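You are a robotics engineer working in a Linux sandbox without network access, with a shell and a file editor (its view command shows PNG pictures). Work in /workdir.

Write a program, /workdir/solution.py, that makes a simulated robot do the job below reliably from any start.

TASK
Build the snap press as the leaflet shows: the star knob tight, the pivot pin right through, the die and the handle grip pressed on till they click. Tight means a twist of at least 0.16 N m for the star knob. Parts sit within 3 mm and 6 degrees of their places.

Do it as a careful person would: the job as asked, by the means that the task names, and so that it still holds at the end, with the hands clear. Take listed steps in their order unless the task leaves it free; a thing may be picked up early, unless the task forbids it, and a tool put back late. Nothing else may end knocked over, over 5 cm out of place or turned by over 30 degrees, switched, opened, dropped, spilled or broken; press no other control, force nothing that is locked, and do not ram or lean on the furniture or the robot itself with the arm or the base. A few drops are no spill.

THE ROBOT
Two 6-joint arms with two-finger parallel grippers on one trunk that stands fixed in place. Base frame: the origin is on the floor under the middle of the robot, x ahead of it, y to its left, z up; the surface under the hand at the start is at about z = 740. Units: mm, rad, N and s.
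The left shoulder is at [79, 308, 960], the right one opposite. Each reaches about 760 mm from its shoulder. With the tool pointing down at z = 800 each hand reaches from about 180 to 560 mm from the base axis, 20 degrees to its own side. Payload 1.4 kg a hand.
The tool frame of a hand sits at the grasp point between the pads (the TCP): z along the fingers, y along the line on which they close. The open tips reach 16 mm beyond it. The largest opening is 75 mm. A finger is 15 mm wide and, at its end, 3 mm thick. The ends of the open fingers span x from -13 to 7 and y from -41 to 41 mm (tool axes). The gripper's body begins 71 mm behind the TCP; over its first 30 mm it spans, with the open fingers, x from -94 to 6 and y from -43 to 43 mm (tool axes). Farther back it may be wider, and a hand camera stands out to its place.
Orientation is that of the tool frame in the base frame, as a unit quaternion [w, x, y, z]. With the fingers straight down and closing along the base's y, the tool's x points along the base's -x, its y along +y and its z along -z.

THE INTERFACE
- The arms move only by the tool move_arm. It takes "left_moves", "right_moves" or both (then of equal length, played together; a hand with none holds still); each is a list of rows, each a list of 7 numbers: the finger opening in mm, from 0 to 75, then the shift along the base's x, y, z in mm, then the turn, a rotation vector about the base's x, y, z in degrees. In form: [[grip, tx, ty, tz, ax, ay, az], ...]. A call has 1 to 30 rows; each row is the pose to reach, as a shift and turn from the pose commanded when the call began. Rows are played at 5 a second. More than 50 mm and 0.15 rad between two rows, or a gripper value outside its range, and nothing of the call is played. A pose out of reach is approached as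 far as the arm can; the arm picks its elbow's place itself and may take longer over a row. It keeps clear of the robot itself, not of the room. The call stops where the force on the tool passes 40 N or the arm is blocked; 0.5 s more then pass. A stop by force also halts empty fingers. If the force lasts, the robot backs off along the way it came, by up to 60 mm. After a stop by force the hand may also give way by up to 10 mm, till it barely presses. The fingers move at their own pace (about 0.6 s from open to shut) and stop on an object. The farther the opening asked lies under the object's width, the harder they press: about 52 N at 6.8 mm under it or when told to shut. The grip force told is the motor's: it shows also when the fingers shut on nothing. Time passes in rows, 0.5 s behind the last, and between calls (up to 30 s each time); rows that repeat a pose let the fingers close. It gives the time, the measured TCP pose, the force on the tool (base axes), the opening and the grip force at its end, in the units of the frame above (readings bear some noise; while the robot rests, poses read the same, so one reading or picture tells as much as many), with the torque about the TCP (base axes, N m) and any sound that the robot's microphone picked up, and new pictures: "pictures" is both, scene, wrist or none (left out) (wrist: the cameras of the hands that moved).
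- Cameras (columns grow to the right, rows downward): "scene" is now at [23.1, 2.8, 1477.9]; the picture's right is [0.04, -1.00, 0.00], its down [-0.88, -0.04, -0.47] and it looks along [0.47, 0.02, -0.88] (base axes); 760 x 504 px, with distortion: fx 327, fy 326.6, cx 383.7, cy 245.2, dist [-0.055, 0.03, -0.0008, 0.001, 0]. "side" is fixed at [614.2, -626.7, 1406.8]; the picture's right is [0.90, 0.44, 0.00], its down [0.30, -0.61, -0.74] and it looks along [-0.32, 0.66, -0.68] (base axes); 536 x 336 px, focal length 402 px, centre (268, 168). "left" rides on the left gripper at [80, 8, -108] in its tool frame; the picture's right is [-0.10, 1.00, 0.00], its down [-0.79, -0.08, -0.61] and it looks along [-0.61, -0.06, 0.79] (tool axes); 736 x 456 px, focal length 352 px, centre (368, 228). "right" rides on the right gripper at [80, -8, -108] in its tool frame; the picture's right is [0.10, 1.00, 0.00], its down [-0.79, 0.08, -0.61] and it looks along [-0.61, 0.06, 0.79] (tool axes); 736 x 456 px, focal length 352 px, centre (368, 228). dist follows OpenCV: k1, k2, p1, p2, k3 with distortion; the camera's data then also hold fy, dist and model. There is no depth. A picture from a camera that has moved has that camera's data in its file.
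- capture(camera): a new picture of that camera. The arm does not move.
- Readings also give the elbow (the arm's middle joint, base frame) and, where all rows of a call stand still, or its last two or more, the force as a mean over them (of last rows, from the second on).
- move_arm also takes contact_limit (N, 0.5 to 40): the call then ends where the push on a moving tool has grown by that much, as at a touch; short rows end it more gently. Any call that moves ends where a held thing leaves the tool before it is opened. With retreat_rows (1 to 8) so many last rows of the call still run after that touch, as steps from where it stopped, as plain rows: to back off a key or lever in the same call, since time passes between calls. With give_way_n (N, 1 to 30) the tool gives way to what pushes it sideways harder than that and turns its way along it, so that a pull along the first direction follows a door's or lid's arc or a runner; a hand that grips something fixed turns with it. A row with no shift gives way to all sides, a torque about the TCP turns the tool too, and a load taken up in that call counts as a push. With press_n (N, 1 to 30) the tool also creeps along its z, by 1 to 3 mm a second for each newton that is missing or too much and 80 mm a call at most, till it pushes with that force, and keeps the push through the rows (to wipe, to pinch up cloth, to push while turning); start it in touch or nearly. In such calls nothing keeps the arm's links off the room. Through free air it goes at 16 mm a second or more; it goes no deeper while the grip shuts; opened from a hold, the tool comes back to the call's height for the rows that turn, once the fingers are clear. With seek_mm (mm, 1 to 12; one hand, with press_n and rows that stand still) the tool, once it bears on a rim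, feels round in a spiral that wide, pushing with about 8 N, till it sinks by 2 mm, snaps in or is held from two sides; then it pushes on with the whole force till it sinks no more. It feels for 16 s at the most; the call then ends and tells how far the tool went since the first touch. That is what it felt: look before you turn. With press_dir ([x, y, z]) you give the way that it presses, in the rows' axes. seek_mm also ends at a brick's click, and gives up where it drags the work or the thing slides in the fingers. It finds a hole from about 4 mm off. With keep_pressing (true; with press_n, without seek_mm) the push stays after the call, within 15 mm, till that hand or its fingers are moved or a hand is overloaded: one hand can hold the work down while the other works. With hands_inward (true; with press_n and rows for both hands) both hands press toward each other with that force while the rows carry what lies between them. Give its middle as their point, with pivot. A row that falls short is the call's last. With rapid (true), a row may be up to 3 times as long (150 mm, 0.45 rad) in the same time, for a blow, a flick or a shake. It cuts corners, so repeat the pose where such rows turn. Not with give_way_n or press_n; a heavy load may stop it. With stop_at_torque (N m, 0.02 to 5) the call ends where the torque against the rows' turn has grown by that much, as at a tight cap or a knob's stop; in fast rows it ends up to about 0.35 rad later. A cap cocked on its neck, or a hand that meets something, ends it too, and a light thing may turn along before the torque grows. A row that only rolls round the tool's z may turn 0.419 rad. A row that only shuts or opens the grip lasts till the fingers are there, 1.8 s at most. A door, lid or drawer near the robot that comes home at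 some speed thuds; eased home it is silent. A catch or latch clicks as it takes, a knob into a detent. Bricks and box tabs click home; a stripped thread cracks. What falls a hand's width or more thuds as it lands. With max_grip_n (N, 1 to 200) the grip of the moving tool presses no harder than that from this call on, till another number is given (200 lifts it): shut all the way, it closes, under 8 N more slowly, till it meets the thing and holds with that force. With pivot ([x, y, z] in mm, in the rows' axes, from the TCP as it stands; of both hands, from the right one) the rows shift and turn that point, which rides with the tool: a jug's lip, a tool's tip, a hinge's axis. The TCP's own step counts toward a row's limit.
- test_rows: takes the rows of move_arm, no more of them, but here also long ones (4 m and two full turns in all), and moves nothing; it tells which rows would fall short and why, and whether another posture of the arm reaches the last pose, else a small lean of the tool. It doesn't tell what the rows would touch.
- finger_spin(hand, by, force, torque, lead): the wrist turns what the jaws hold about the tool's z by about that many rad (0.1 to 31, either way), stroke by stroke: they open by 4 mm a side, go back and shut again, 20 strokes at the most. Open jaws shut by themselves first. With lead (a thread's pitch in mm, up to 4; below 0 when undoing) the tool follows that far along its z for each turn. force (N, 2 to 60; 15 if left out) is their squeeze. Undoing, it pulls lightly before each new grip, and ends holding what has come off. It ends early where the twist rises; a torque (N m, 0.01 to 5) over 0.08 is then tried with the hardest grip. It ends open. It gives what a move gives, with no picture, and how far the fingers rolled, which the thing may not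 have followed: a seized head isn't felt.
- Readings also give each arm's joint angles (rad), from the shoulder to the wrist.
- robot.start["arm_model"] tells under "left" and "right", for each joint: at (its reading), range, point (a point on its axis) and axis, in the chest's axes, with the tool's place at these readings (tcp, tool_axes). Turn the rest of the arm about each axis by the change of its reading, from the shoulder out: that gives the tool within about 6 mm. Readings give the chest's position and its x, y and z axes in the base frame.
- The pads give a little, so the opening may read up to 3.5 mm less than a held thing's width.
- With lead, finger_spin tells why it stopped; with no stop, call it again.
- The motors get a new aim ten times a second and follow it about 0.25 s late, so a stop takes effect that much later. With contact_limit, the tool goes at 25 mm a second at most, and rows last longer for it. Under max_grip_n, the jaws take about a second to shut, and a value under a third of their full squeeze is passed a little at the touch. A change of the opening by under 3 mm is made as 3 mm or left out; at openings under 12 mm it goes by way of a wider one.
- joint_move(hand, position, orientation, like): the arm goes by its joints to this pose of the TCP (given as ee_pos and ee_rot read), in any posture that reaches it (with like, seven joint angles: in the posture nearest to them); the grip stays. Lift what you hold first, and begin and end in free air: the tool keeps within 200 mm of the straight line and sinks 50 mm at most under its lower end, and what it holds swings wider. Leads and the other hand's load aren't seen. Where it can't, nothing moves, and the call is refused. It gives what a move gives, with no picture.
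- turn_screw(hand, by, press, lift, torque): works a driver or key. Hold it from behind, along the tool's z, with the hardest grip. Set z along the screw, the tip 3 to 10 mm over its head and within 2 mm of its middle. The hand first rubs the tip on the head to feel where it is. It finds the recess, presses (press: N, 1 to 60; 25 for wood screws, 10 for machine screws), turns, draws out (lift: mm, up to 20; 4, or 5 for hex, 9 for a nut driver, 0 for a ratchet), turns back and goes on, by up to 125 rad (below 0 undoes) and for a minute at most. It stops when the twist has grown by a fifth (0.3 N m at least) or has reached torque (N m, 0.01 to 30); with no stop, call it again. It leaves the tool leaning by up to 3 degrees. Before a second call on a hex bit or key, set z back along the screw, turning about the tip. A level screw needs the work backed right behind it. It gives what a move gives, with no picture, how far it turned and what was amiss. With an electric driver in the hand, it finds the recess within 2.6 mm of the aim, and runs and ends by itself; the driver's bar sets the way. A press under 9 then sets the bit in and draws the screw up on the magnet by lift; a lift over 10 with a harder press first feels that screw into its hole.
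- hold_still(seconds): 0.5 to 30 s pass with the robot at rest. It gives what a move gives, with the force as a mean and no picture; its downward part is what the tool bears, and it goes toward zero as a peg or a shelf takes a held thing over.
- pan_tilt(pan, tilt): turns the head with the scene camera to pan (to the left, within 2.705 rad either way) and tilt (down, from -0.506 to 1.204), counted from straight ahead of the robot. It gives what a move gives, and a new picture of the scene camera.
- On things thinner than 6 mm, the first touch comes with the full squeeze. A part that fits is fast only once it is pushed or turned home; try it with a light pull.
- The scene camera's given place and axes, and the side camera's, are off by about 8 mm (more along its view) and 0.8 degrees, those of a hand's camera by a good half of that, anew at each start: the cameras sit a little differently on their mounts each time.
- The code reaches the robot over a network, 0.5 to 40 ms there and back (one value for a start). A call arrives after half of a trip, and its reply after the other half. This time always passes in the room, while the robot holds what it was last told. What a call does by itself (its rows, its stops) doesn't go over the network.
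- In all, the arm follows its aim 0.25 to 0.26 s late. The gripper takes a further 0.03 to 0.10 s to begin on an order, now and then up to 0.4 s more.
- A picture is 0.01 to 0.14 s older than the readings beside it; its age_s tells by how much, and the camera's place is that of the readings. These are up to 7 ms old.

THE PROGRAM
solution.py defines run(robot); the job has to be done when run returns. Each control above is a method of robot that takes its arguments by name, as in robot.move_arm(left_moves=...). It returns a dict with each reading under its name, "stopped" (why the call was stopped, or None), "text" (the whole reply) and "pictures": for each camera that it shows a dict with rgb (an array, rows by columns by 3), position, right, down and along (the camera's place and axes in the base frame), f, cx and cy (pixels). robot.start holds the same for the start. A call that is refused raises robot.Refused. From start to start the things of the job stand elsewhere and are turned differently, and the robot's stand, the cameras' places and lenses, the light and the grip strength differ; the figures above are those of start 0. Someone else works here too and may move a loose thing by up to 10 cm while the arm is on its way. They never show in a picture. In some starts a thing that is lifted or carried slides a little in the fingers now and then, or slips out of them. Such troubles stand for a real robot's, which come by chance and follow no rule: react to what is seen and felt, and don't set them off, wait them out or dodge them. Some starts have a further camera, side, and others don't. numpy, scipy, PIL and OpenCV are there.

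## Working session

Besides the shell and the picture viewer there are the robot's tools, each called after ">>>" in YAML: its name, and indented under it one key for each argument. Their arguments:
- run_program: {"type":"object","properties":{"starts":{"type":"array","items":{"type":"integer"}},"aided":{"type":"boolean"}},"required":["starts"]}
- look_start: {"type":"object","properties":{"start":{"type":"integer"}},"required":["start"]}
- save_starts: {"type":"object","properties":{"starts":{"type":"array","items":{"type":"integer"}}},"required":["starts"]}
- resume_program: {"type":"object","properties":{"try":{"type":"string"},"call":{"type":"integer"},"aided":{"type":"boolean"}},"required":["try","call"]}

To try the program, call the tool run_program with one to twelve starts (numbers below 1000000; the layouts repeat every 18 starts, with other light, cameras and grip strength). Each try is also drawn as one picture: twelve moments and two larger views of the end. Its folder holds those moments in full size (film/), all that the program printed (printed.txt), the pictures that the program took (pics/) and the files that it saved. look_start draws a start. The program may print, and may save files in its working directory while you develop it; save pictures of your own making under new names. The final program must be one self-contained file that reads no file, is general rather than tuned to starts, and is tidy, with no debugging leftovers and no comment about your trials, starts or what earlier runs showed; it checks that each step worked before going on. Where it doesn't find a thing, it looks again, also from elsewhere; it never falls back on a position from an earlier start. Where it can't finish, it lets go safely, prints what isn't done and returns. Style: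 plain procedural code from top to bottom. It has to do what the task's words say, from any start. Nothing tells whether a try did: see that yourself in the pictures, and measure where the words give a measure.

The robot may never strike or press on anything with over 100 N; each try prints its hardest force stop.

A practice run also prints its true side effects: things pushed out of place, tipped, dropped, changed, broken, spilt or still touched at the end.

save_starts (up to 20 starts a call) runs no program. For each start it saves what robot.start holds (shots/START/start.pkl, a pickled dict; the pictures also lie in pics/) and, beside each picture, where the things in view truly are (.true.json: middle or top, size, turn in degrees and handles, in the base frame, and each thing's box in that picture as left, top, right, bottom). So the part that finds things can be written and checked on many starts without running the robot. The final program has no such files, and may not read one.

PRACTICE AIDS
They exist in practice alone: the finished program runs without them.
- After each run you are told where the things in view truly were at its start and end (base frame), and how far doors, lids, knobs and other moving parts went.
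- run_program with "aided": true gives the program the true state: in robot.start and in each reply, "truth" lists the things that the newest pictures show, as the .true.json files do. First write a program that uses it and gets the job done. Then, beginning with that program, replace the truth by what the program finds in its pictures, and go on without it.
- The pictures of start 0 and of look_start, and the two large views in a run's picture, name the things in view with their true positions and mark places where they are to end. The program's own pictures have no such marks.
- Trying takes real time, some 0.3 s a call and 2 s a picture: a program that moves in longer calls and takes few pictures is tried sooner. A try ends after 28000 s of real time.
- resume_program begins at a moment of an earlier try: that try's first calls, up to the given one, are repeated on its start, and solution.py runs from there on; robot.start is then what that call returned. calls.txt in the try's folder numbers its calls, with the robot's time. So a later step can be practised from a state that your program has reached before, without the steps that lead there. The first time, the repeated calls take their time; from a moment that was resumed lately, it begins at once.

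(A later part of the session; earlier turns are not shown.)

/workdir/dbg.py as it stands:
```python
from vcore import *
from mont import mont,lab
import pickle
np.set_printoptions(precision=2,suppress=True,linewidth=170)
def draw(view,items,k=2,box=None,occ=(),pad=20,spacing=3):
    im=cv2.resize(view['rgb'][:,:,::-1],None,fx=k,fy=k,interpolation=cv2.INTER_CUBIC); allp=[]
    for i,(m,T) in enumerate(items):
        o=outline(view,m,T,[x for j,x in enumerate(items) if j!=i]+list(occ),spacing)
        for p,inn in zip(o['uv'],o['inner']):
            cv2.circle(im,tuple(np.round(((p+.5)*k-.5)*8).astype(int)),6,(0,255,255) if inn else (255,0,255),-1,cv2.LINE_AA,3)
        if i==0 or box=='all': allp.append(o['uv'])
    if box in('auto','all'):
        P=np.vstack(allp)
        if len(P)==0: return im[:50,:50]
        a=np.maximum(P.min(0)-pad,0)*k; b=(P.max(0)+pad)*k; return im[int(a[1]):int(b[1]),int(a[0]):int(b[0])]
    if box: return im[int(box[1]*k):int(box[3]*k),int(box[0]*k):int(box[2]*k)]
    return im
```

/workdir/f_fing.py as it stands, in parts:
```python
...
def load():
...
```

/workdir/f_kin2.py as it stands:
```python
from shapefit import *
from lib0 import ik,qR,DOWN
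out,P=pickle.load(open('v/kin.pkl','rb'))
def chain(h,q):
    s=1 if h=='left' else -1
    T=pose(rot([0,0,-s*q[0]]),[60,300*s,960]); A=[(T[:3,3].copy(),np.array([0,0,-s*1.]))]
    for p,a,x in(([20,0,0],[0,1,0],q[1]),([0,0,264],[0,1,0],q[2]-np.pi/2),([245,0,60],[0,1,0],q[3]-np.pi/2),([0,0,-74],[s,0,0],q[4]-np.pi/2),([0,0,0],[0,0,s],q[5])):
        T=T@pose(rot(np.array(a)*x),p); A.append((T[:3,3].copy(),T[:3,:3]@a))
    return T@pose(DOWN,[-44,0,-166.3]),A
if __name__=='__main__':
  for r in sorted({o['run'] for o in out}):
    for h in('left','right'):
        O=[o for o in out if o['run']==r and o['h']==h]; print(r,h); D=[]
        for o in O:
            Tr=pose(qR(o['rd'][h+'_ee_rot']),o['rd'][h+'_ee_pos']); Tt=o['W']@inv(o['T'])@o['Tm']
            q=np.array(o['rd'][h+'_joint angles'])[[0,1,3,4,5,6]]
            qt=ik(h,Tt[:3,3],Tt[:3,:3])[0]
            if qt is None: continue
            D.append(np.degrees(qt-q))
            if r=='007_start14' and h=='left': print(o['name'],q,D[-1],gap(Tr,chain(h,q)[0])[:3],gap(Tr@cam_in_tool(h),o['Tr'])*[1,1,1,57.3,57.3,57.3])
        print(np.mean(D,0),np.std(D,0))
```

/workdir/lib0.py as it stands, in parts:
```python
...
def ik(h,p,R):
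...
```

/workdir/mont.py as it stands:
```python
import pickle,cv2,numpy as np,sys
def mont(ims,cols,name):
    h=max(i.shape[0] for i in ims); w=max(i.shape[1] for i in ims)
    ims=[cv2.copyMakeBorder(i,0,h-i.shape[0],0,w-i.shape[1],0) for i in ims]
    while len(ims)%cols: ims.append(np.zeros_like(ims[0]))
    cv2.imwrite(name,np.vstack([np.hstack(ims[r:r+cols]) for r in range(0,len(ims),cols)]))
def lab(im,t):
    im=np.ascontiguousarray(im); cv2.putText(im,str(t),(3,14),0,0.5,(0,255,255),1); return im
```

View /workdir/v/l0.png

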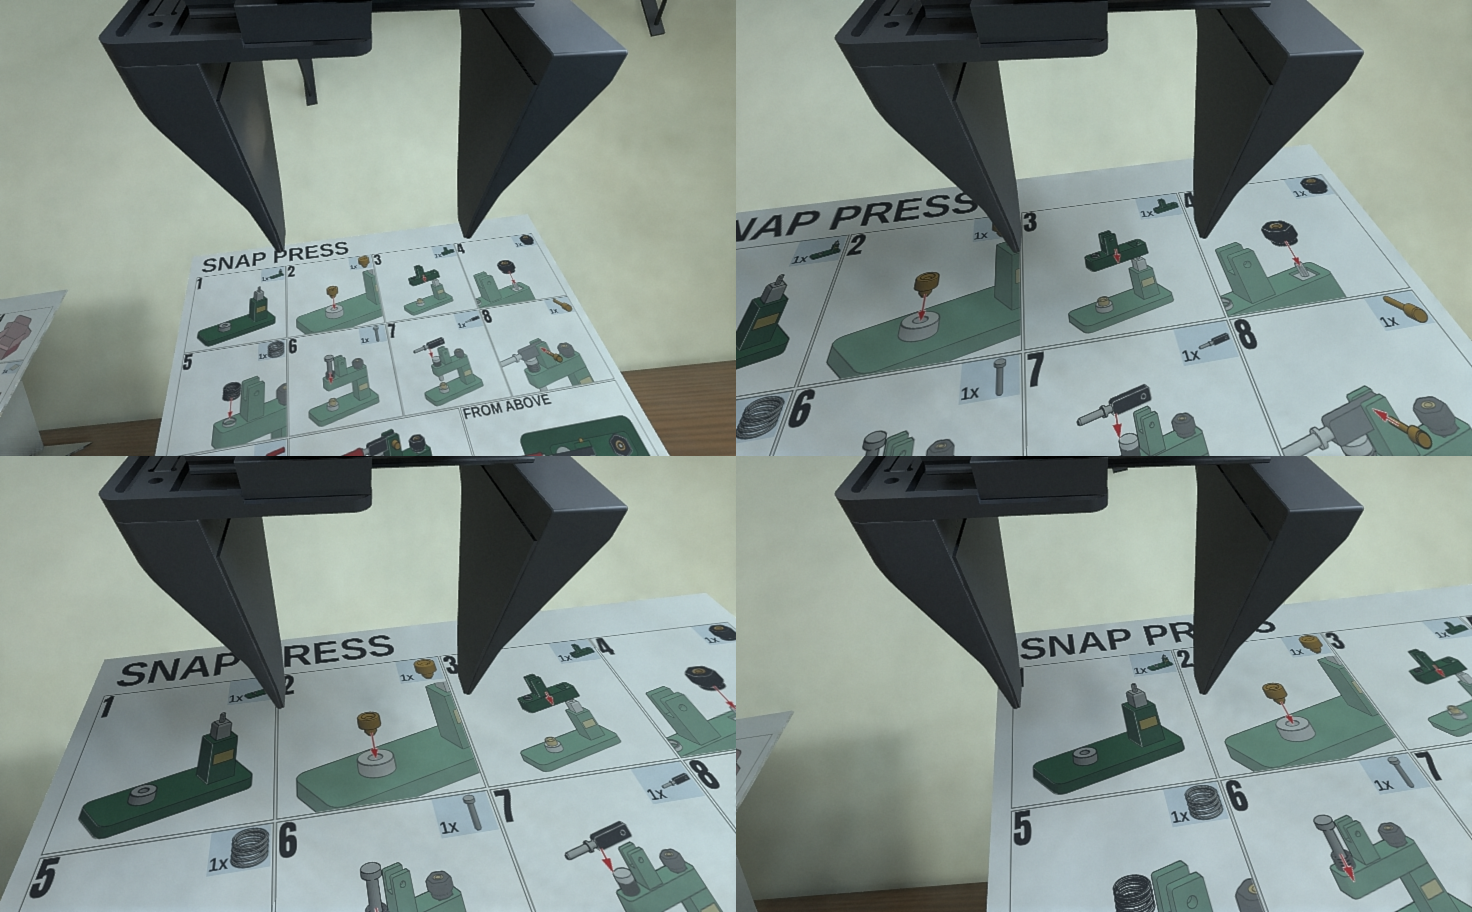

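View /workdir/v/m1.png

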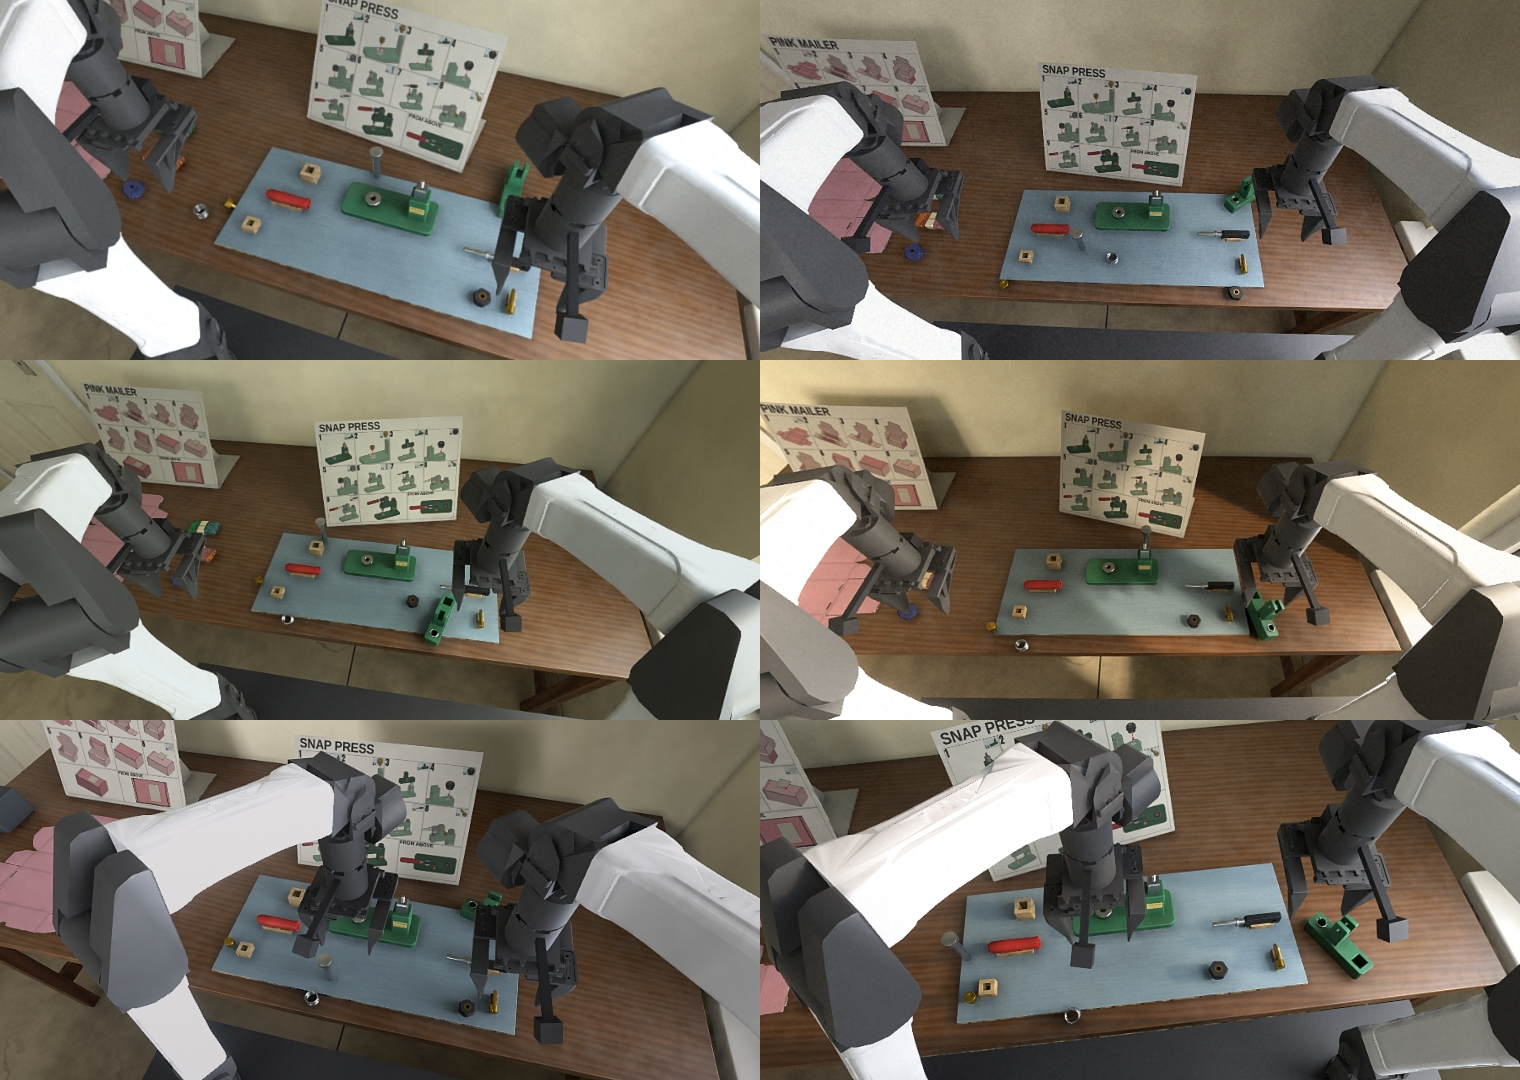

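```bash
cd /workdir && cat > t2.py <<'E'
from dbg import *
L=pickle.load(open('runs/005_start12/log.pkl','rb'))
print([(i,l[0],l[1]) for i,l in enumerate(L)])
ims=[lab(L[i][2]['pictures'][L[i][1]]['rgb'][::-1,::-1,::-1].copy(),(i,L[i][0])) for i in (4,8,12,15,18,21)]
mont(ims,2,'v/a.png')
E
python3 t2.py
```

```text
[(0, 'head', 'right'), (1, 'head', 'right'), (2, 'head', 'right'), (3, 'head', 'right'), (4, 'head', 'right'), (5, 'head', 'right'), (6, 'head', 'right'), (7, 'head', 'right'), (8, 'knob', 'right'), (9, 'knob', 'right'), (10, 'knob', 'right'), (11, 'pin', 'right'), (12, 'pin', 'right'), (13, 'pin', 'right'), (14, 'pin', 'right'), (15, 'pin', 'right'), (16, 'lever', 'right'), (17, 'lever', 'right'), (18, 'lever', 'right'), (19, 'lever', 'right'), (20, 'lever', 'right'), (21, 'post', 'right'), (22, 'post', 'right'), (23, 'head', 'left'), (24, 'head', 'left'), (25, 'head', 'left'), (26, 'head', 'left'), (27, 'base', 'left'), (28, 'base', 'left'), (29, 'base', 'left'), (30, 'base', 'left'), (31, 'anvil', 'left'), (32, 'anvil', 'left'), (33, 'anvil', 'left'), (34, 'spring', 'left'), (35, 'spring', 'left'), (36, 'spring', 'left'), (37, 'spring', 'left'), (38, 'die', 'left'), (39, 'die', 'left'), (40, 'die', 'left'), (41, 'grip', 'left'), (42, 'grip', 'left'), (43, 'grip', 'left'), (44, 'grip', 'left'), (45, 'ram', 'left')]
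```

View /workdir/v/a.png

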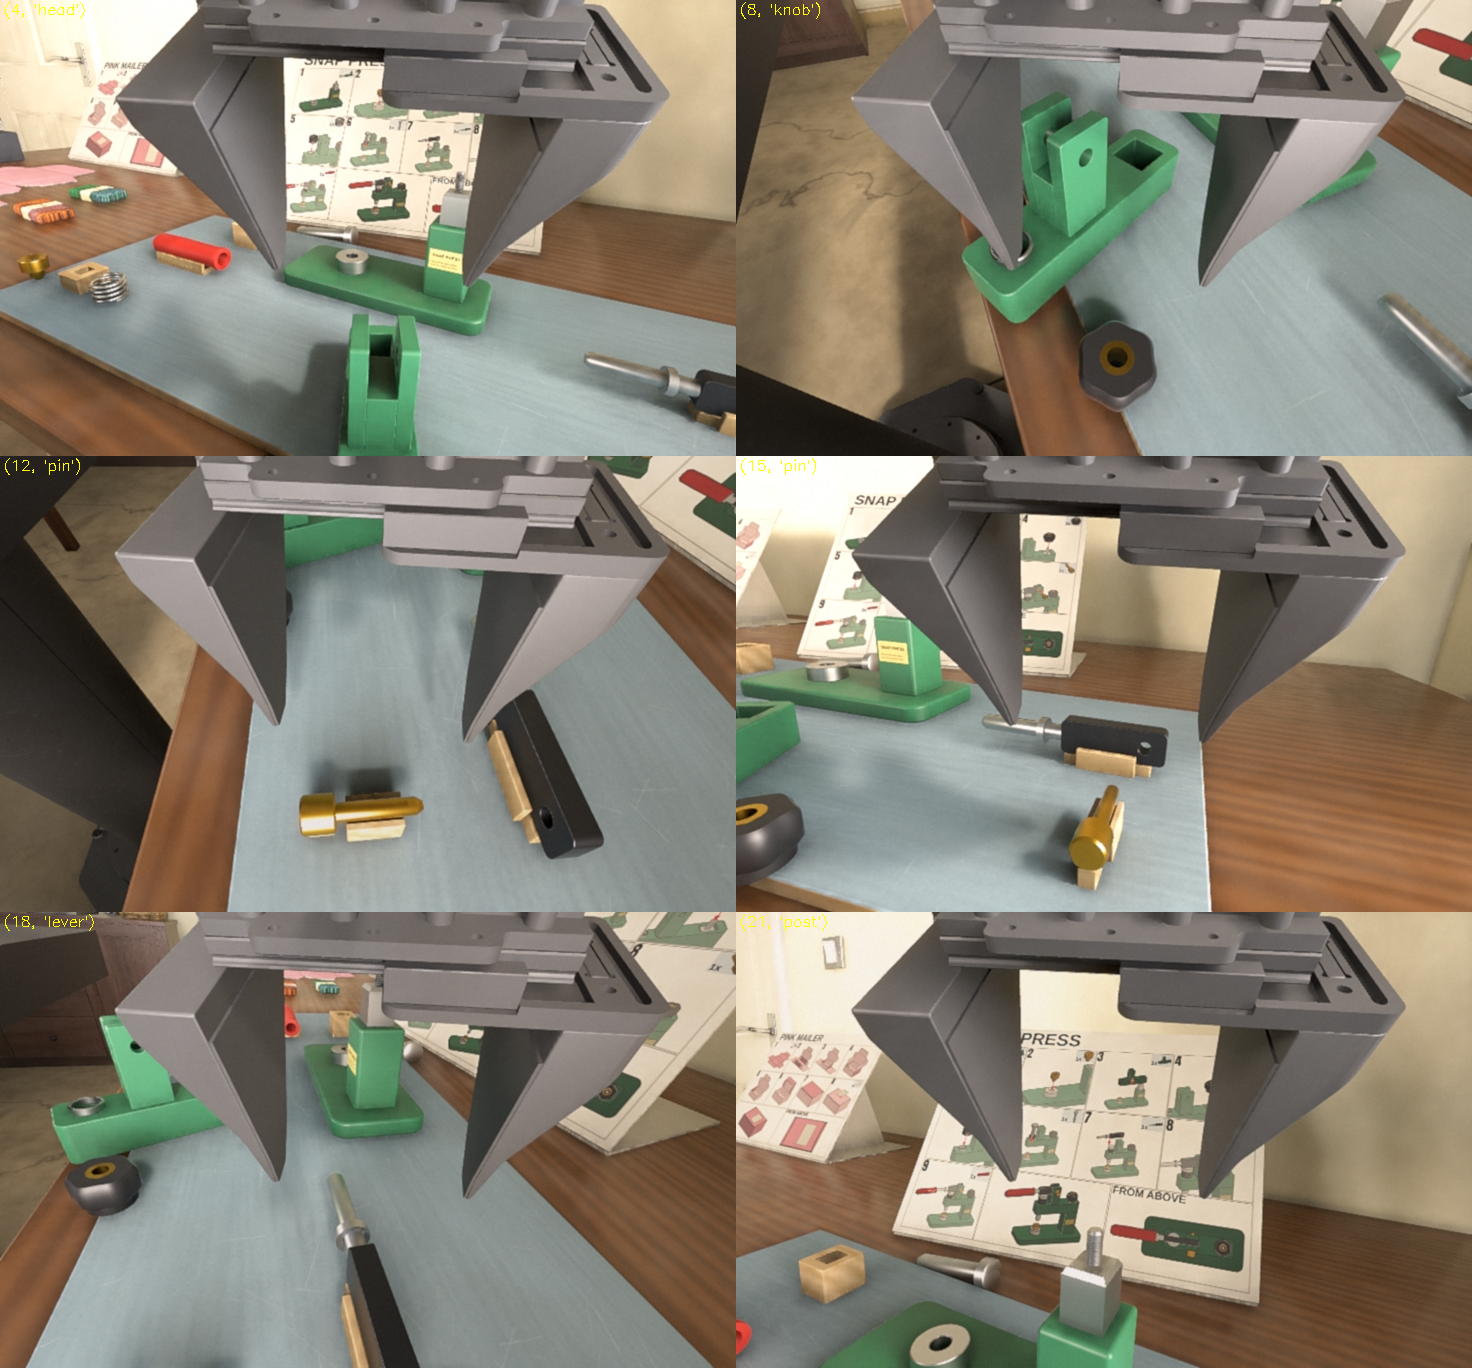

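```bash
cd /workdir && cat > t3.py <<'E'
from dbg import *
from lib0 import ik,qR
from f_kin2 import chain
np.set_printoptions(precision=2,suppress=True,linewidth=200)
L=pickle.load(open('runs/007_start14/log.pkl','rb'))
l=L[5]; print({k:v for k,v in l[3].items()}); print({k:v for k,v in l[2]['pictures'][l[1]].items() if k!='rgb'})
for h in('left',):
  prev=None
  for l in L:
    if l[0] not in('cal','small') or l[1]!=h: continue
    rd=l[3]; q=np.array(rd[h+'_joint angles'])[[0,1,3,4,5,6]]; qc=ik(h,l[4][h]['p'],l[4][h]['R'])[0]
    T,A=chain(h,q); J=np.array([np.r_[np.cross(a,T[:3,3]-p)/1000,a] for p,a in A]).T
    tau=J.T@np.r_[rd[h+'_contact_force'],rd[h+'_moment']]
    if prev is not None: print(l[0][:3],'dq',np.sign(qc-prev).astype(int),'err mrad',((q-qc)*1000).round(0),'tau',tau)
    prev=qc
E
python3 t3.py
```

```text
{'stopped': None, 'text': "t: 20.6\nleft_ee_pos: [299.5, 218.6, 952.6]\nleft_ee_rot: [0.375, 0.354, 0.856, -0.024]\nleft_contact_force: [1.7, -1.8, -0.9]\nleft_mean force: [0.71, -1.18, 0.82]\nleft_moment: [-0.01, -0.02, 0.02]\nleft_grip_width: 30.0\nleft_grasp_force: 0.1\nleft_joint angles: [0.346, -0.637, 0.0, 2.52, 0.49, 1.494, -0.408]\nleft_elbow: [-69.0, 346.1, 1172.1]\nright_ee_pos: [229.3, -469.5, 970.2]\nright_ee_rot: [0.04, 0.383, 0.922, -0.022]\nright_contact_force: [-0.4, 0.5, -0.7]\nright_mean force: [-0.07, 0.35, -0.56]\nright_moment: [-0.01, 0.02, 0.02]\nright_grip_width: 75.1\nright_grasp_force: 0.0\nright_joint angles: [-0.78, -0.04, 0.0, 1.89, 1.201, 1.581, 0.007]\nright_elbow: [67.2, -307.0, 1224.0]\nleft joints allow a turn about the tool's z of: [1.745, -2.618]\nchest position: [-0.1, -0.0, 959.8]\nchest axes: [[1.0, 0.0, 0.0], [0.0, 1.0, 0.0], [0.0, 0.0, 1.0]]\nhead pan, tilt: [0.052, 1.1]", 't': 20.6, 'left_ee_pos': [299.5, 218.6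, 952.6], 'left_ee_rot': [0.375, 0.354, 0.856, -0.024], 'left_contact_force': [1.7, -1.8, -0.9], 'left_mean force': [0.71, -1.18, 0.82], 'left_moment': [-0.01, -0.02, 0.02], 'left_grip_width': 30.0, 'left_grasp_force': 0.1, 'left_joint angles': [0.346, -0.637, 0.0, 2.52, 0.49, 1.494, -0.408], 'left_elbow': [-69.0, 346.1, 1172.1], 'right_ee_pos': [229.3, -469.5, 970.2], 'right_ee_rot': [0.04, 0.383, 0.922, -0.022], 'right_contact_force': [-0.4, 0.5, -0.7], 'right_mean force': [-0.07, 0.35, -0.56], 'right_moment': [-0.01, 0.02, 0.02], 'right_grip_width': 75.1, 'right_grasp_force': 0.0, 'right_joint angles': [-0.78, -0.04, 0.0, 1.89, 1.201, 1.581, 0.007], 'right_elbow': [67.2, -307.0, 1224.0], "left joints allow a turn about the tool's z of": [1.745, -2.618], 'chest position': [-0.1, -0.0, 959.8], 'chest axes': [[1.0, 0.0, 0.0], [0.0, 1.0, 0.0], [0.0, 0.0, 1.0]], 'head pan, tilt': [0.052, 1.1], 'truth': [{'name': 'press head', 'centre': [446.0, -198.0, 792.0], 'size': [142.0, 38.0, 87.0], 'yaw': 103.0, 'tilt': 0, 'foot_top_z': [749.0, 836.0]}, {'name': 'return spring', 'centre': [514.0, 152.0, 759.0], 'size': [28.0, 28.0, 20.0], 'yaw': -79.0, 'tilt': 0, 'foot_top_z': [749.0, 769.0]}, {'name': 'press ram', 'centre': [337.0, 385.0, 785.0], 'size': [29.0, 29.0, 90.0], 'yaw': -48.0, 'tilt': 0, 'foot_top_z': [740.0, 830.0]}, {'name': 'press lever', 'centre': [380.0, -237.0, 769.0], 'size': [24.0, 18.0, 134.0], 'yaw': 74.0, 'tilt': 90, 'foot_top_z': [757.0, 781.0]}, {'name': 'pivot pin', 'centre': [300.0, -280.0, 767.0], 'size': [15.0, 15.0, 50.0], 'yaw': -90.0, 'tilt': 90, 'foot_top_z': [759.0, 775.0]}, {'name': 'lower die', 'centre': [239.0, 241.0, 752.0], 'size': [22.0, 22.0, 24.0], 'yaw': -34.0, 'tilt': 0, 'foot_top_z': [740.0, 764.0]}, {'name': 'star knob', 'centre': [355.0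, -129.0, 760.0], 'size': [34.0, 34.0, 23.0], 'yaw': -61.0, 'tilt': 0, 'foot_top_z': [749.0, 772.0]}, {'name': 'handle grip', 'centre': [385.0, 220.0, 766.0], 'size': [23.0, 23.0, 100.0], 'yaw': 177.0, 'tilt': 90, 'foot_top_z': [755.0, 778.0]}, {'name': 'snap press work board', 'centre': [385.0, 0.0, 759.0], 'size': [660.0, 280.0, 39.0], 'yaw': -90.0, 'tilt': 0, 'foot_top_z': [740.0, 779.0]}, {'name': 'snap press base', 'centre': [435.0, 2.0, 814.0], 'size': [205.0, 84.0, 130.0], 'yaw': -90.0, 'tilt': 0, 'foot_top_z': [749.0, 879.0]}, {'name': 'coiled strap', 'centre': [311.0, 581.0, 749.0], 'size': [41.0, 39.0, 18.0], 'yaw': 90.0, 'tilt': 0, 'foot_top_z': [740.0, 758.0]}, {'name': 'folded orange pouch', 'centre': [410.0, 565.0, 749.0], 'size': [96.0, 46.0, 18.0], 'yaw': -96.0, 'tilt': 0, 'foot_top_z': [740.0, 758.0]}]}
{'position': array([199.5, 304.5, 979.1]), 'right': array([0.67, 0.69, 0.29]), 'down': array([-0.06, -0.33,  0.94]), 'along': array([ 0.74, -0.65, -0.18]), 'f': 351.6, 'cx': 368.0, 'cy': 228.0, 'age_s': 0.119}
cal dq [-1 -1  1 -1 -1 -1] err mrad [ 1. -0. -4.  2.  2.  4.] tau [ 0.07  0.13  0.62  0.48 -0.02  0.08]
cal dq [-1  1 -1  1  1  1] err mrad [ 1. -5.  7. -6. -4. -2.] tau [ 0.41  0.24  0.63  0.53 -0.07 -0.01]
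cal dq [ 1 -1  1 -1  1 -1] err mrad [ 4.  9. -7.  4.  7.  9.] tau [ 0.27  0.17 -0.16 -0.34 -0.18  0.04]
cal dq [ 1  1 -1  1  1  1] err mrad [  1. -10.  12.  -6.   4.  -4.] tau [-0.32  0.96  2.12  1.73  0.18 -0.28]
sma dq [-1 -1  1 -1 -1 -1] err mrad [ 2. -0.  1. -3.  3. -2.] tau [ 0.08 -0.19 -0.22 -0.14 -0.02  0.01]
sma dq [ 1  1 -1  1  1  1] err mrad [ 0. -6.  6. -5.  3. -3.] tau [ 0.07  0.75  0.93  0.57  0.04 -0.07]
cal dq [-1 -1  1 -1  1 -1] err mrad [-0.  7. -3.  2. -6.  0.] tau [-0.14 -0.18 -0.25 -0.14  0.02  0.02]
cal dq [-1 -1  1  1 -1 -1] err mrad [ 2. -3.  5. -6.  3.  3.] tau [ 0.24  0.26  0.78  0.54 -0.06  0.12]
cal dq [ 1  1 -1 -1  1  1] err mrad [ -4.  -2.  -3.   2. -10.  -4.] tau [ 0.01  0.16  0.47  0.32 -0.04  0.05]
cal dq [-1  1 -1  1  1 -1] err mrad [ 3. -7.  8. -6. -2.  5.] tau [ 0.    0.29  0.35  0.17 -0.05  0.07]
cal dq [ 1 -1  1 -1  1  1] err mrad [ -3. -12.  16. -10.  -3.  -5.] tau [-0.2   0.45  0.65  0.35 -0.02 -0.09]
sma dq [ 1 -1  1  1  1  1] err mrad [-3.  6.  2. -9. -4. -4.] tau [ 0.11 -0.02 -0.52 -0.49 -0.04  0.07]
sma dq [-1  1 -1 -1 -1 -1] err mrad [  0. -12.  13.  -5.  -3.  -0.] tau [-0.77 -0.14  0.16  0.23  0.31 -0.03]
cal dq [-1  1 -1  1 -1 -1] err mrad [ -2. -14.  17. -14.   5.  -3.] tau [ 0.34  1.    1.89  1.39  0.03 -0.22]
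cal dq [-1 -1  1 -1 -1 -1] err mrad [ 2. 13. -9.  1.  5.  7.] tau [ 0.2  -0.14 -0.55 -0.48 -0.03 -0.09]
cal dq [-1 -1  1 -1  1  1] err mrad [ 3.  4.  2. -4. -4. -5.] tau [ 0.13  0.   -0.14 -0.1  -0.07  0.01]
cal dq [ 1  1 -1  1  1  1] err mrad [ 1. -8.  5. -2. -5.  5.] tau [-0.32 -0.04  0.51  0.54  0.12 -0.11]
cal dq [-1 -1  1 -1 -1 -1] err mrad [ 3.  8. -5. -4.  3.  8.] tau [-0.53 -0.34 -0.59 -0.31  0.18 -0.02]
sma dq [-1 -1  1 -1 -1 -1] err mrad [ 3.  5. -3.  3.  4.  3.] tau [ 0.17  0.25  0.42  0.21 -0.02  0.05]
sma dq [ 1  1 -1  1  1  1] err mrad [-4.  2. -1.  4. -1. -4.] tau [ 0.08  0.52  0.64  0.22  0.05 -0.03]
cal dq [ 1  1 -1  1  1 -1] err mrad [-3. -7.  7. -1. -9.  3.] tau [ 0.28  0.79  0.95  0.56 -0.14  0.12]
cal dq [ 1 -1  1  1  1  1] err mrad [ 1.  3. -6. -2. -6. -5.] tau [-0.   -0.08 -0.32 -0.2   0.05 -0.04]
cal dq [ 1  1 -1 -1 -1 -1] err mrad [-6. -7.  8. -0. -4.  4.] tau [-0.37  0.13  0.49  0.37  0.15 -0.06]
cal dq [-1  1 -1  1 -1 -1] err mrad [ 5. -1. -5.  7.  4.  1.] tau [0.12 0.22 1.2  1.13 0.05 0.13]
cal dq [-1 -1  1 -1 -1 -1] err mrad [ 3. 11. -8.  8.  4.  1.] tau [-0.39 -0.23 -1.18 -0.83  0.03 -0.11]
sma dq [ 1  1  1 -1  1  1] err mrad [ 1.  7. -5.  4.  4. -1.] tau [-0.09 -0.16 -0.34 -0.21  0.01 -0.07]
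sma dq [-1 -1 -1  1 -1 -1] err mrad [ 2.  8.  7. -3.  5.  1.] tau [-0.16  0.49  0.47  0.08  0.17 -0.02]
cal dq [ 1 -1  1 -1  1  1] err mrad [-0.  2.  8. -7. -4. -3.] tau [-0.37  0.19  0.25  0.06  0.17 -0.06]
cal dq [ 1 -1  1  1 -1  1] err mrad [-11.   3.  -5.  -2.  -4.  -9.] tau [-0.01 -0.17 -0.58 -0.38  0.03 -0.05]
```

```bash
cd /workdir && cat > t2.py <<'E'
from dbg import *
L=pickle.load(open('runs/007_start14/log.pkl','rb'))
idx=[i for i,l in enumerate(L) if l[0]=='other']
ims=[lab(L[i][2]['pictures'][L[i][1]]['rgb'][::-1,::-1,::-1].copy(),(i,L[i][0])) for i in (idx[0],idx[3])]
for s in (0,15):
    d=pickle.load(open(f'shots/{s}/start.pkl','rb')); ims.append(cv2.resize(d['pictures']['side']['rgb'][:,:,::-1],(728,456),interpolation=cv2.INTER_CUBIC))
mont(ims,2,'v/a.png')
E
python3 t2.py; ls runs/007_start14/film | head -20; python3 - <<'E'
import json,glob
for s in range(18):
  for f in glob.glob(f'/workdir/shots/{s}/pics/*.true.json'):
    for t in json.load(open(f))['things']:
        if 'leaflet' in t['name']: print(s,t)
E
```

```text
00_0s.png
01_7s.png
02_27s.png
03_38s.png
04_53s.png
05_69s.png
06_83s.png
07_102s.png
08_113s.png
09_126s.png
10_154s.png
11_172s.png
11 {'name': 'snap press leaflet', 'centre': [695.0, 90.0, 873.0], 'size': [420.0, 193.0, 265.0], 'yaw': -78.0, 'tilt': 0, 'foot_top_z': [740.0, 1005.0], 'box': [12, 44, 203, 232]}
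11 {'name': 'snap press leaflet', 'centre': [695.0, 90.0, 873.0], 'size': [420.0, 193.0, 265.0], 'yaw': -78.0, 'tilt': 0, 'foot_top_z': [740.0, 1005.0], 'box': [169, -18, 415, 182]}
11 {'name': 'snap press leaflet', 'centre': [695.0, 90.0, 873.0], 'size': [420.0, 193.0, 265.0], 'yaw': -78.0, 'tilt': 0, 'foot_top_z': [740.0, 1005.0], 'box': [439, 268, 736, 456]}
11 {'name': 'snap press leaflet', 'centre': [695.0, 90.0, 873.0], 'size': [420.0, 193.0, 265.0], 'yaw': -78.0, 'tilt': 0, 'foot_top_z': [740.0, 1005.0], 'box': [287, 268, 645, 456]}
14 {'name': 'snap press leaflet', 'centre': [712.0, -44.0, 873.0], 'size': [420.0, 193.0, 265.0], 'yaw': -105.0, 'tilt': 0, 'foot_top_z': [740.0, 1005.0], 'box': [0, 57, 156, 260]}
14 {'name': 'snap press leaflet', 'centre': [712.0, -44.0, 873.0], 'size': [420.0, 193.0, 265.0], 'yaw': -105.0, 'tilt': 0, 'foot_top_z': [740.0, 1005.0], 'box': [420, -4, 651, 199]}
14 {'name': 'snap press leaflet', 'centre': [712.0, -44.0, 873.0], 'size': [420.0, 193.0, 265.0], 'yaw': -105.0, 'tilt': 0, 'foot_top_z': [740.0, 1005.0], 'box': [313, 252, 612, 456]}
14 {'name': 'snap press leaflet', 'centre': [712.0, -44.0, 873.0], 'size': [420.0, 193.0, 265.0], 'yaw': -105.0, 'tilt': 0, 'foot_top_z': [740.0, 1005.0], 'box': [132, 324, 460, 456]}
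```

View /workdir/v/a.png

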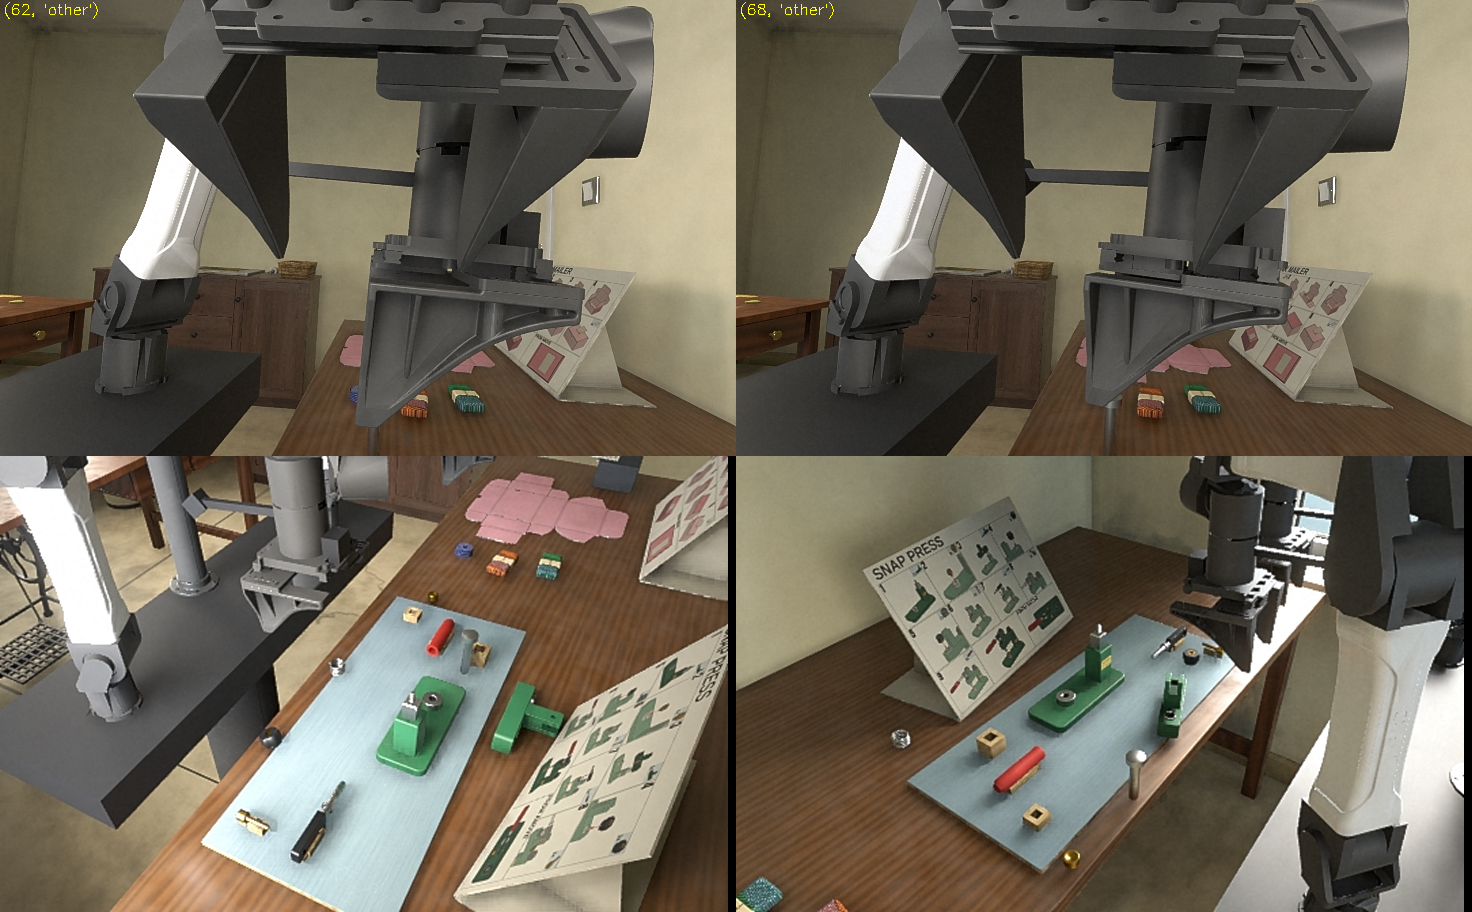

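```bash
mkdir -p /workdir/src && cd /workdir/src && cat > a_poses.py <<'E'
"""Builds the snap press with two arms and their hand cameras.

Order of work: find the press, calibrate each arm against it, survey the table,
then fit die, head, knob, spring, ram, lever, pin and grip, checking each one.
Poses are 4 x 4 matrices in mm. The work frame belongs to the press: its origin
lies on the board under the base, z points up and y from the column to the anvil.
"""
import math

import cv2
import numpy as np
from scipy.spatial import ConvexHull
from scipy.spatial.transform import Rotation

DEG = math.pi / 180
UP = np.array([0., 0., 1.])
rng = np.random.default_rng(0)
state = {}


# ------------------------------------------------------------------ poses

def pose(R=None, p=(0, 0, 0)):
    T = np.eye(4)
    if R is not None:
        T[:3, :3] = R
    T[:3, 3] = p
    return T


def shift(x, y, z):
    return pose(None, (x, y, z))


def spin(axis, angle):
    """Turns about x, y or z (axis 0, 1 or 2), one for each angle given."""
    angle = np.asarray(angle, float)
    T = np.tile(np.eye(4), angle.shape + (1, 1))
    i, j = (axis + 1) % 3, (axis + 2) % 3
    T[..., i, i] = T[..., j, j] = np.cos(angle)
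    T[..., j, i] = np.sin(angle)
    T[..., i, j] = -np.sin(angle)
    return T


def rx(degrees):
    return spin(0, np.radians(degrees))


def ry(degrees):
    return spin(1, np.radians(degrees))


def rz(degrees):
    return spin(2, np.radians(degrees))


def rotation(vector):
    return cv2.Rodrigues(np.asarray(vector, float).reshape(3))[0]


def rotvec(R):
    return Rotation.from_matrix(R).as_rotvec()


def inv(T):
    out = np.zeros_like(T)
    out[..., :3, :3] = np.swapaxes(T[..., :3, :3], -1, -2)
    out[..., :3, 3] = -(out[..., :3, :3] @ T[..., :3, 3:])[..., 0]
    out[..., 3, 3] = 1
    return out


def apply(T, X):
    return np.asarray(X, float) @ T[:3, :3].T + T[:3, 3]


def step(d):
    """The pose of a six-vector: a shift and a rotation vector."""
    return pose(rotation(d[3:]), d[:3])


def gap(A, B):
    """The six-vector that leads from pose A to pose B, in A's axes."""
    D = inv(A) @ B
    return np.r_[D[:3, 3], rotvec(D[:3, :3])]


def adjoint(T):
    """Carries a small step made in frame T over to the frame in which T is given."""
    A = np.zeros((6, 6))
    A[:3, :3] = A[3:, 3:] = T[:3, :3]
    A[:3, 3:] = np.cross(T[:3, 3], T[:3, :3].T).T
    return A


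def spread(mm, degrees):
    """A pose covariance from standard deviations, one or three of each kind."""
    return np.diag(np.r_[np.broadcast_to(mm, 3), np.radians(np.broadcast_to(degrees, 3))] ** 2)


def norm(v):
    return np.linalg.norm(v, axis=-1)


def unit(v):
    v = np.asarray(v, float)
    return v / np.maximum(norm(v), 1e-9)[..., None]


def angle_between(a, b):
    return np.degrees(np.arccos(np.clip(np.sum(unit(a) * unit(b), -1), -1, 1)))


def swing(a, b):
    """The shortest turn that takes direction a to direction b."""
    return pose(rotation(unit(np.cross(a, b)) * angle_between(a, b) * DEG))


def about(point, turn):
    """A turn made about a point."""
    return pose(None, point) @ turn @ pose(None, -np.asarray(point, float))


def ramp(x, low, high):
    return np.clip((x - low) / (high - low), 0, 1)


def grid(*axes):
    """Every combination of the given values, as one flat array for each axis."""
    return [a.ravel() for a in np.meshgrid(*axes, indexing='ij')]
E
cat > d_arm.py <<'E'


# ------------------------------------------------------------------ the arms' geometry

SIDE = {'left': 1, 'right': -1}
OTHER = {'left': 'right', 'right': 'left'}
DOWN = ry(180)
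LINKS = [(2, shift(0, 0, 0)), (1, shift(20, 0, 0)), (1, shift(0, 0, 264)),
         (1, shift(245, 0, 60)), (0, shift(0, 0, -74)), (2, shift(0, 0, 0))]
FLANGE = shift(-44, 0, -166.3) @ DOWN
LOW = np.array([-2.5, -1.536, -1.536, -3.107, -1.536, -2.059])
HIGH = np.array([2.5, 2.059, 1.483, -.035, 1.536, 2.059])
MIDDLE = np.array([0, .3, .1, -.6, 0, 0])
MASSES = [(1, (0, 0, 132), 1.2), (2, (122, 0, 30), .9), (3, (0, 0, 0), .4), (4, (0, 0, 0), .35),
          (6, (-44, 0, -90), .7)]

# What is calibrated for each arm, and how far off each figure may be at first.
FOOT, TOOL, OFFSET, SCALE, SAG, SLACK = (slice(k, k + 6) for k in range(0, 36, 6))
DOUBT = np.r_[[16] * 3, [.02] * 3, [6] * 3, [.015] * 3, [.045] * 6, [.008] * 6,
              [1e-5, .002, .004, .005, .005, 1e-5], [.0015] * 6]
USUAL = np.zeros(36)
USUAL[SAG] = 0, .001, .004, .005, .005, 0


def chain(q):
    """Frames of the six links and the tool, seen from the arm's foot."""
    q = np.asarray(q, float)
    T, frames = np.eye(4), []
    for k, (axis, link) in enumerate(LINKS):
        T = T @ link @ spin(axis, q[..., k])
        frames.append(T)
    return np.stack(frames + [T @ FLANGE], -3)


def unchain(T):
    """Joint angles for tool poses seen from the arm's foot, and their room to the limits."""
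    wrist = (T @ inv(FLANGE))[..., :3, 3]
    yaw = np.arctan2(wrist[..., 1], wrist[..., 0])
    M = spin(2, -yaw) @ T @ DOWN
    pitch = np.arctan2(M[..., 0, 2], M[..., 2, 2])
    x = np.hypot(wrist[..., 0], wrist[..., 1]) + 74 * np.sin(pitch) - 20
    z = wrist[..., 2] + 74 * np.cos(pitch)
    upper, fore, span = 264, math.hypot(245, 60), np.hypot(x, z)
    bend = np.arccos(np.clip((span ** 2 - upper ** 2 - fore ** 2) / (2 * upper * fore), -1, 1))
    shoulder = np.arctan2(x, z) - np.arctan2(fore * np.sin(bend), upper + fore * np.cos(bend))
    elbow = bend - math.atan2(245, 60)
    q = np.stack([yaw, shoulder, elbow, pitch - shoulder - elbow,
                  -np.arcsin(np.clip(M[..., 1, 2], -1, 1)), np.arctan2(M[..., 1, 0], M[..., 1, 1])], -1)
    return q, np.minimum(joint_room(q), (upper + fore - span) / 100)


def joint_room(q):
    return np.minimum(q - LOW, HIGH - q).min(-1)


def screws(frames):
    """How the tool shifts and turns for each joint's turn: six columns in the frames' axes."""
    axes = np.array([frames[k, :3, axis] for k, (axis, _) in enumerate(LINKS)])
    return np.c_[np.cross(axes, frames[6, :3, 3] - frames[:6, :3, 3]), axes].T


def weight_torques(q, load):
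    """The torques in N m with which the arm's weight, and a load in kg, pull on the joints."""
    frames = chain(q)
    axes = screws(frames)[3:].T
    torque = np.zeros(6)
    for link, centre, mass in MASSES + [(6, (0, 0, 0), load)]:
        lever = apply(frames[link], centre) - frames[:6, :3, 3]
        torque += (np.arange(6) <= link) * np.sum(np.cross(lever, -UP * mass * .00981) * axes, 1)
    return torque


def error_terms(q, way, load):
    """What each joint's offset, scale, sag and slack are multiplied by."""
    return np.array([np.ones(6), q - MIDDLE, weight_torques(q, load), way])


def joint_error(arm, q, way=np.zeros(6), load=0):
    """How far the joints truly stand from their readings q."""
    return np.sum(arm['model'][OFFSET.start:].reshape(4, 6) * error_terms(q, way, load), 0)


def foot(arm):
    return state['site'] @ arm['foot'] @ step(arm['model'][FOOT])


def frames_at(arm, q):
    """Link and tool frames in the work frame, for true joint angles."""
    frames = foot(arm) @ chain(q)
    frames[..., 6, :, :] = frames[..., 6, :, :] @ step(arm['model'][TOOL])
    return frames


def tool_at(arm, q):
    return frames_at(arm, q)[..., 6, :, :]


def joints_for(arm, T):
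    """True joint angles for tool poses in the work frame, and their room to the limits."""
    q, room = unchain(inv(foot(arm)) @ T @ inv(step(arm['model'][TOOL])))
    read = q - arm['model'][OFFSET]
    reach = (516.2 - norm(chain(read)[..., 3, :3, 3] - chain(read)[..., 1, :3, 3])) / 100
    return q, np.minimum(np.minimum(room, joint_room(read)), reach)


def read_joints(reply, hand):
    """A hand's joint readings in the convention of chain(), sharpened by its position reading."""
    s, r = SIDE[hand], reply[hand + '_joint angles']
    q = np.array([-s * r[0], r[1], r[3] - math.pi / 2, r[4] - math.pi / 2, s * (r[5] - math.pi / 2), s * r[6]])
    frames = shift(60, 300 * s, 960) @ chain(q)
    J = screws(frames)[:3]
    miss = reply[hand + '_ee_pos'] - frames[6, :3, 3]
    return q + J.T @ np.linalg.solve(J @ J.T + np.eye(3) * 300 ** 2, miss)
E
cd .. && cat > t4.py <<'E'
exec(open('src/a_poses.py').read()+open('src/d_arm.py').read())
import pickle
np.set_printoptions(precision=2,suppress=True,linewidth=200)
for r in ('007_start14','006_start3'):
  L=pickle.load(open(f'runs/{r}/log.pkl','rb'))
  for hand in SIDE:
    M=[];D=[]
    for l in L:
      if l[0]!='cal' or l[1]!=hand: continue
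      s,r=SIDE[hand],l[3][hand+'_joint angles']
      q = np.array([-s * r[0], r[1], r[3] - math.pi / 2, r[4] - math.pi / 2, s * (r[5] - math.pi / 2), s * r[6]])
      T=shift(60,300*s,960)@chain(q)[6]; w=l[3][hand+'_ee_rot']
      Tr=pose(Rotation.from_quat([*w[1:],w[0]]).as_matrix(),l[3][hand+'_ee_pos'])
      M.append(np.r_[Tr[:3,3]-T[:3,3],gap(T,Tr)*[1,1,1,1000,1000,1000]]); D.append(abs(unchain(chain(q)[6])[0]-q).max())
    print(hand,np.mean(M,0),np.std(M,0),max(D))
E
python3 t4.py
```

```text
left [-0.01  0.11 -0.03  0.08  0.1  -0.01 -0.11  0.25 -0.18] [0.24 0.2  0.2  0.14 0.26 0.21 0.96 0.78 0.88] 7.771561172376096e-16
right [-0.03 -0.1  -0.12  0.14  0.02  0.08 -0.3   0.3   0.17] [0.29 0.28 0.23 0.31 0.26 0.22 1.06 0.86 1.28] 6.661338147750939e-16
left [-0.12  0.06 -0.05  0.12 -0.05  0.    0.3   0.24 -0.36] [0.28 0.25 0.26 0.24 0.3  0.26 1.51 1.05 0.89] 6.661338147750939e-16
right [ 0.   -0.01  0.03  0.01  0.02 -0.04 -0.06  0.14 -0.23] [0.21 0.29 0.31 0.32 0.28 0.22 1.47 0.84 1.31] 1.3322676295501878e-15
```

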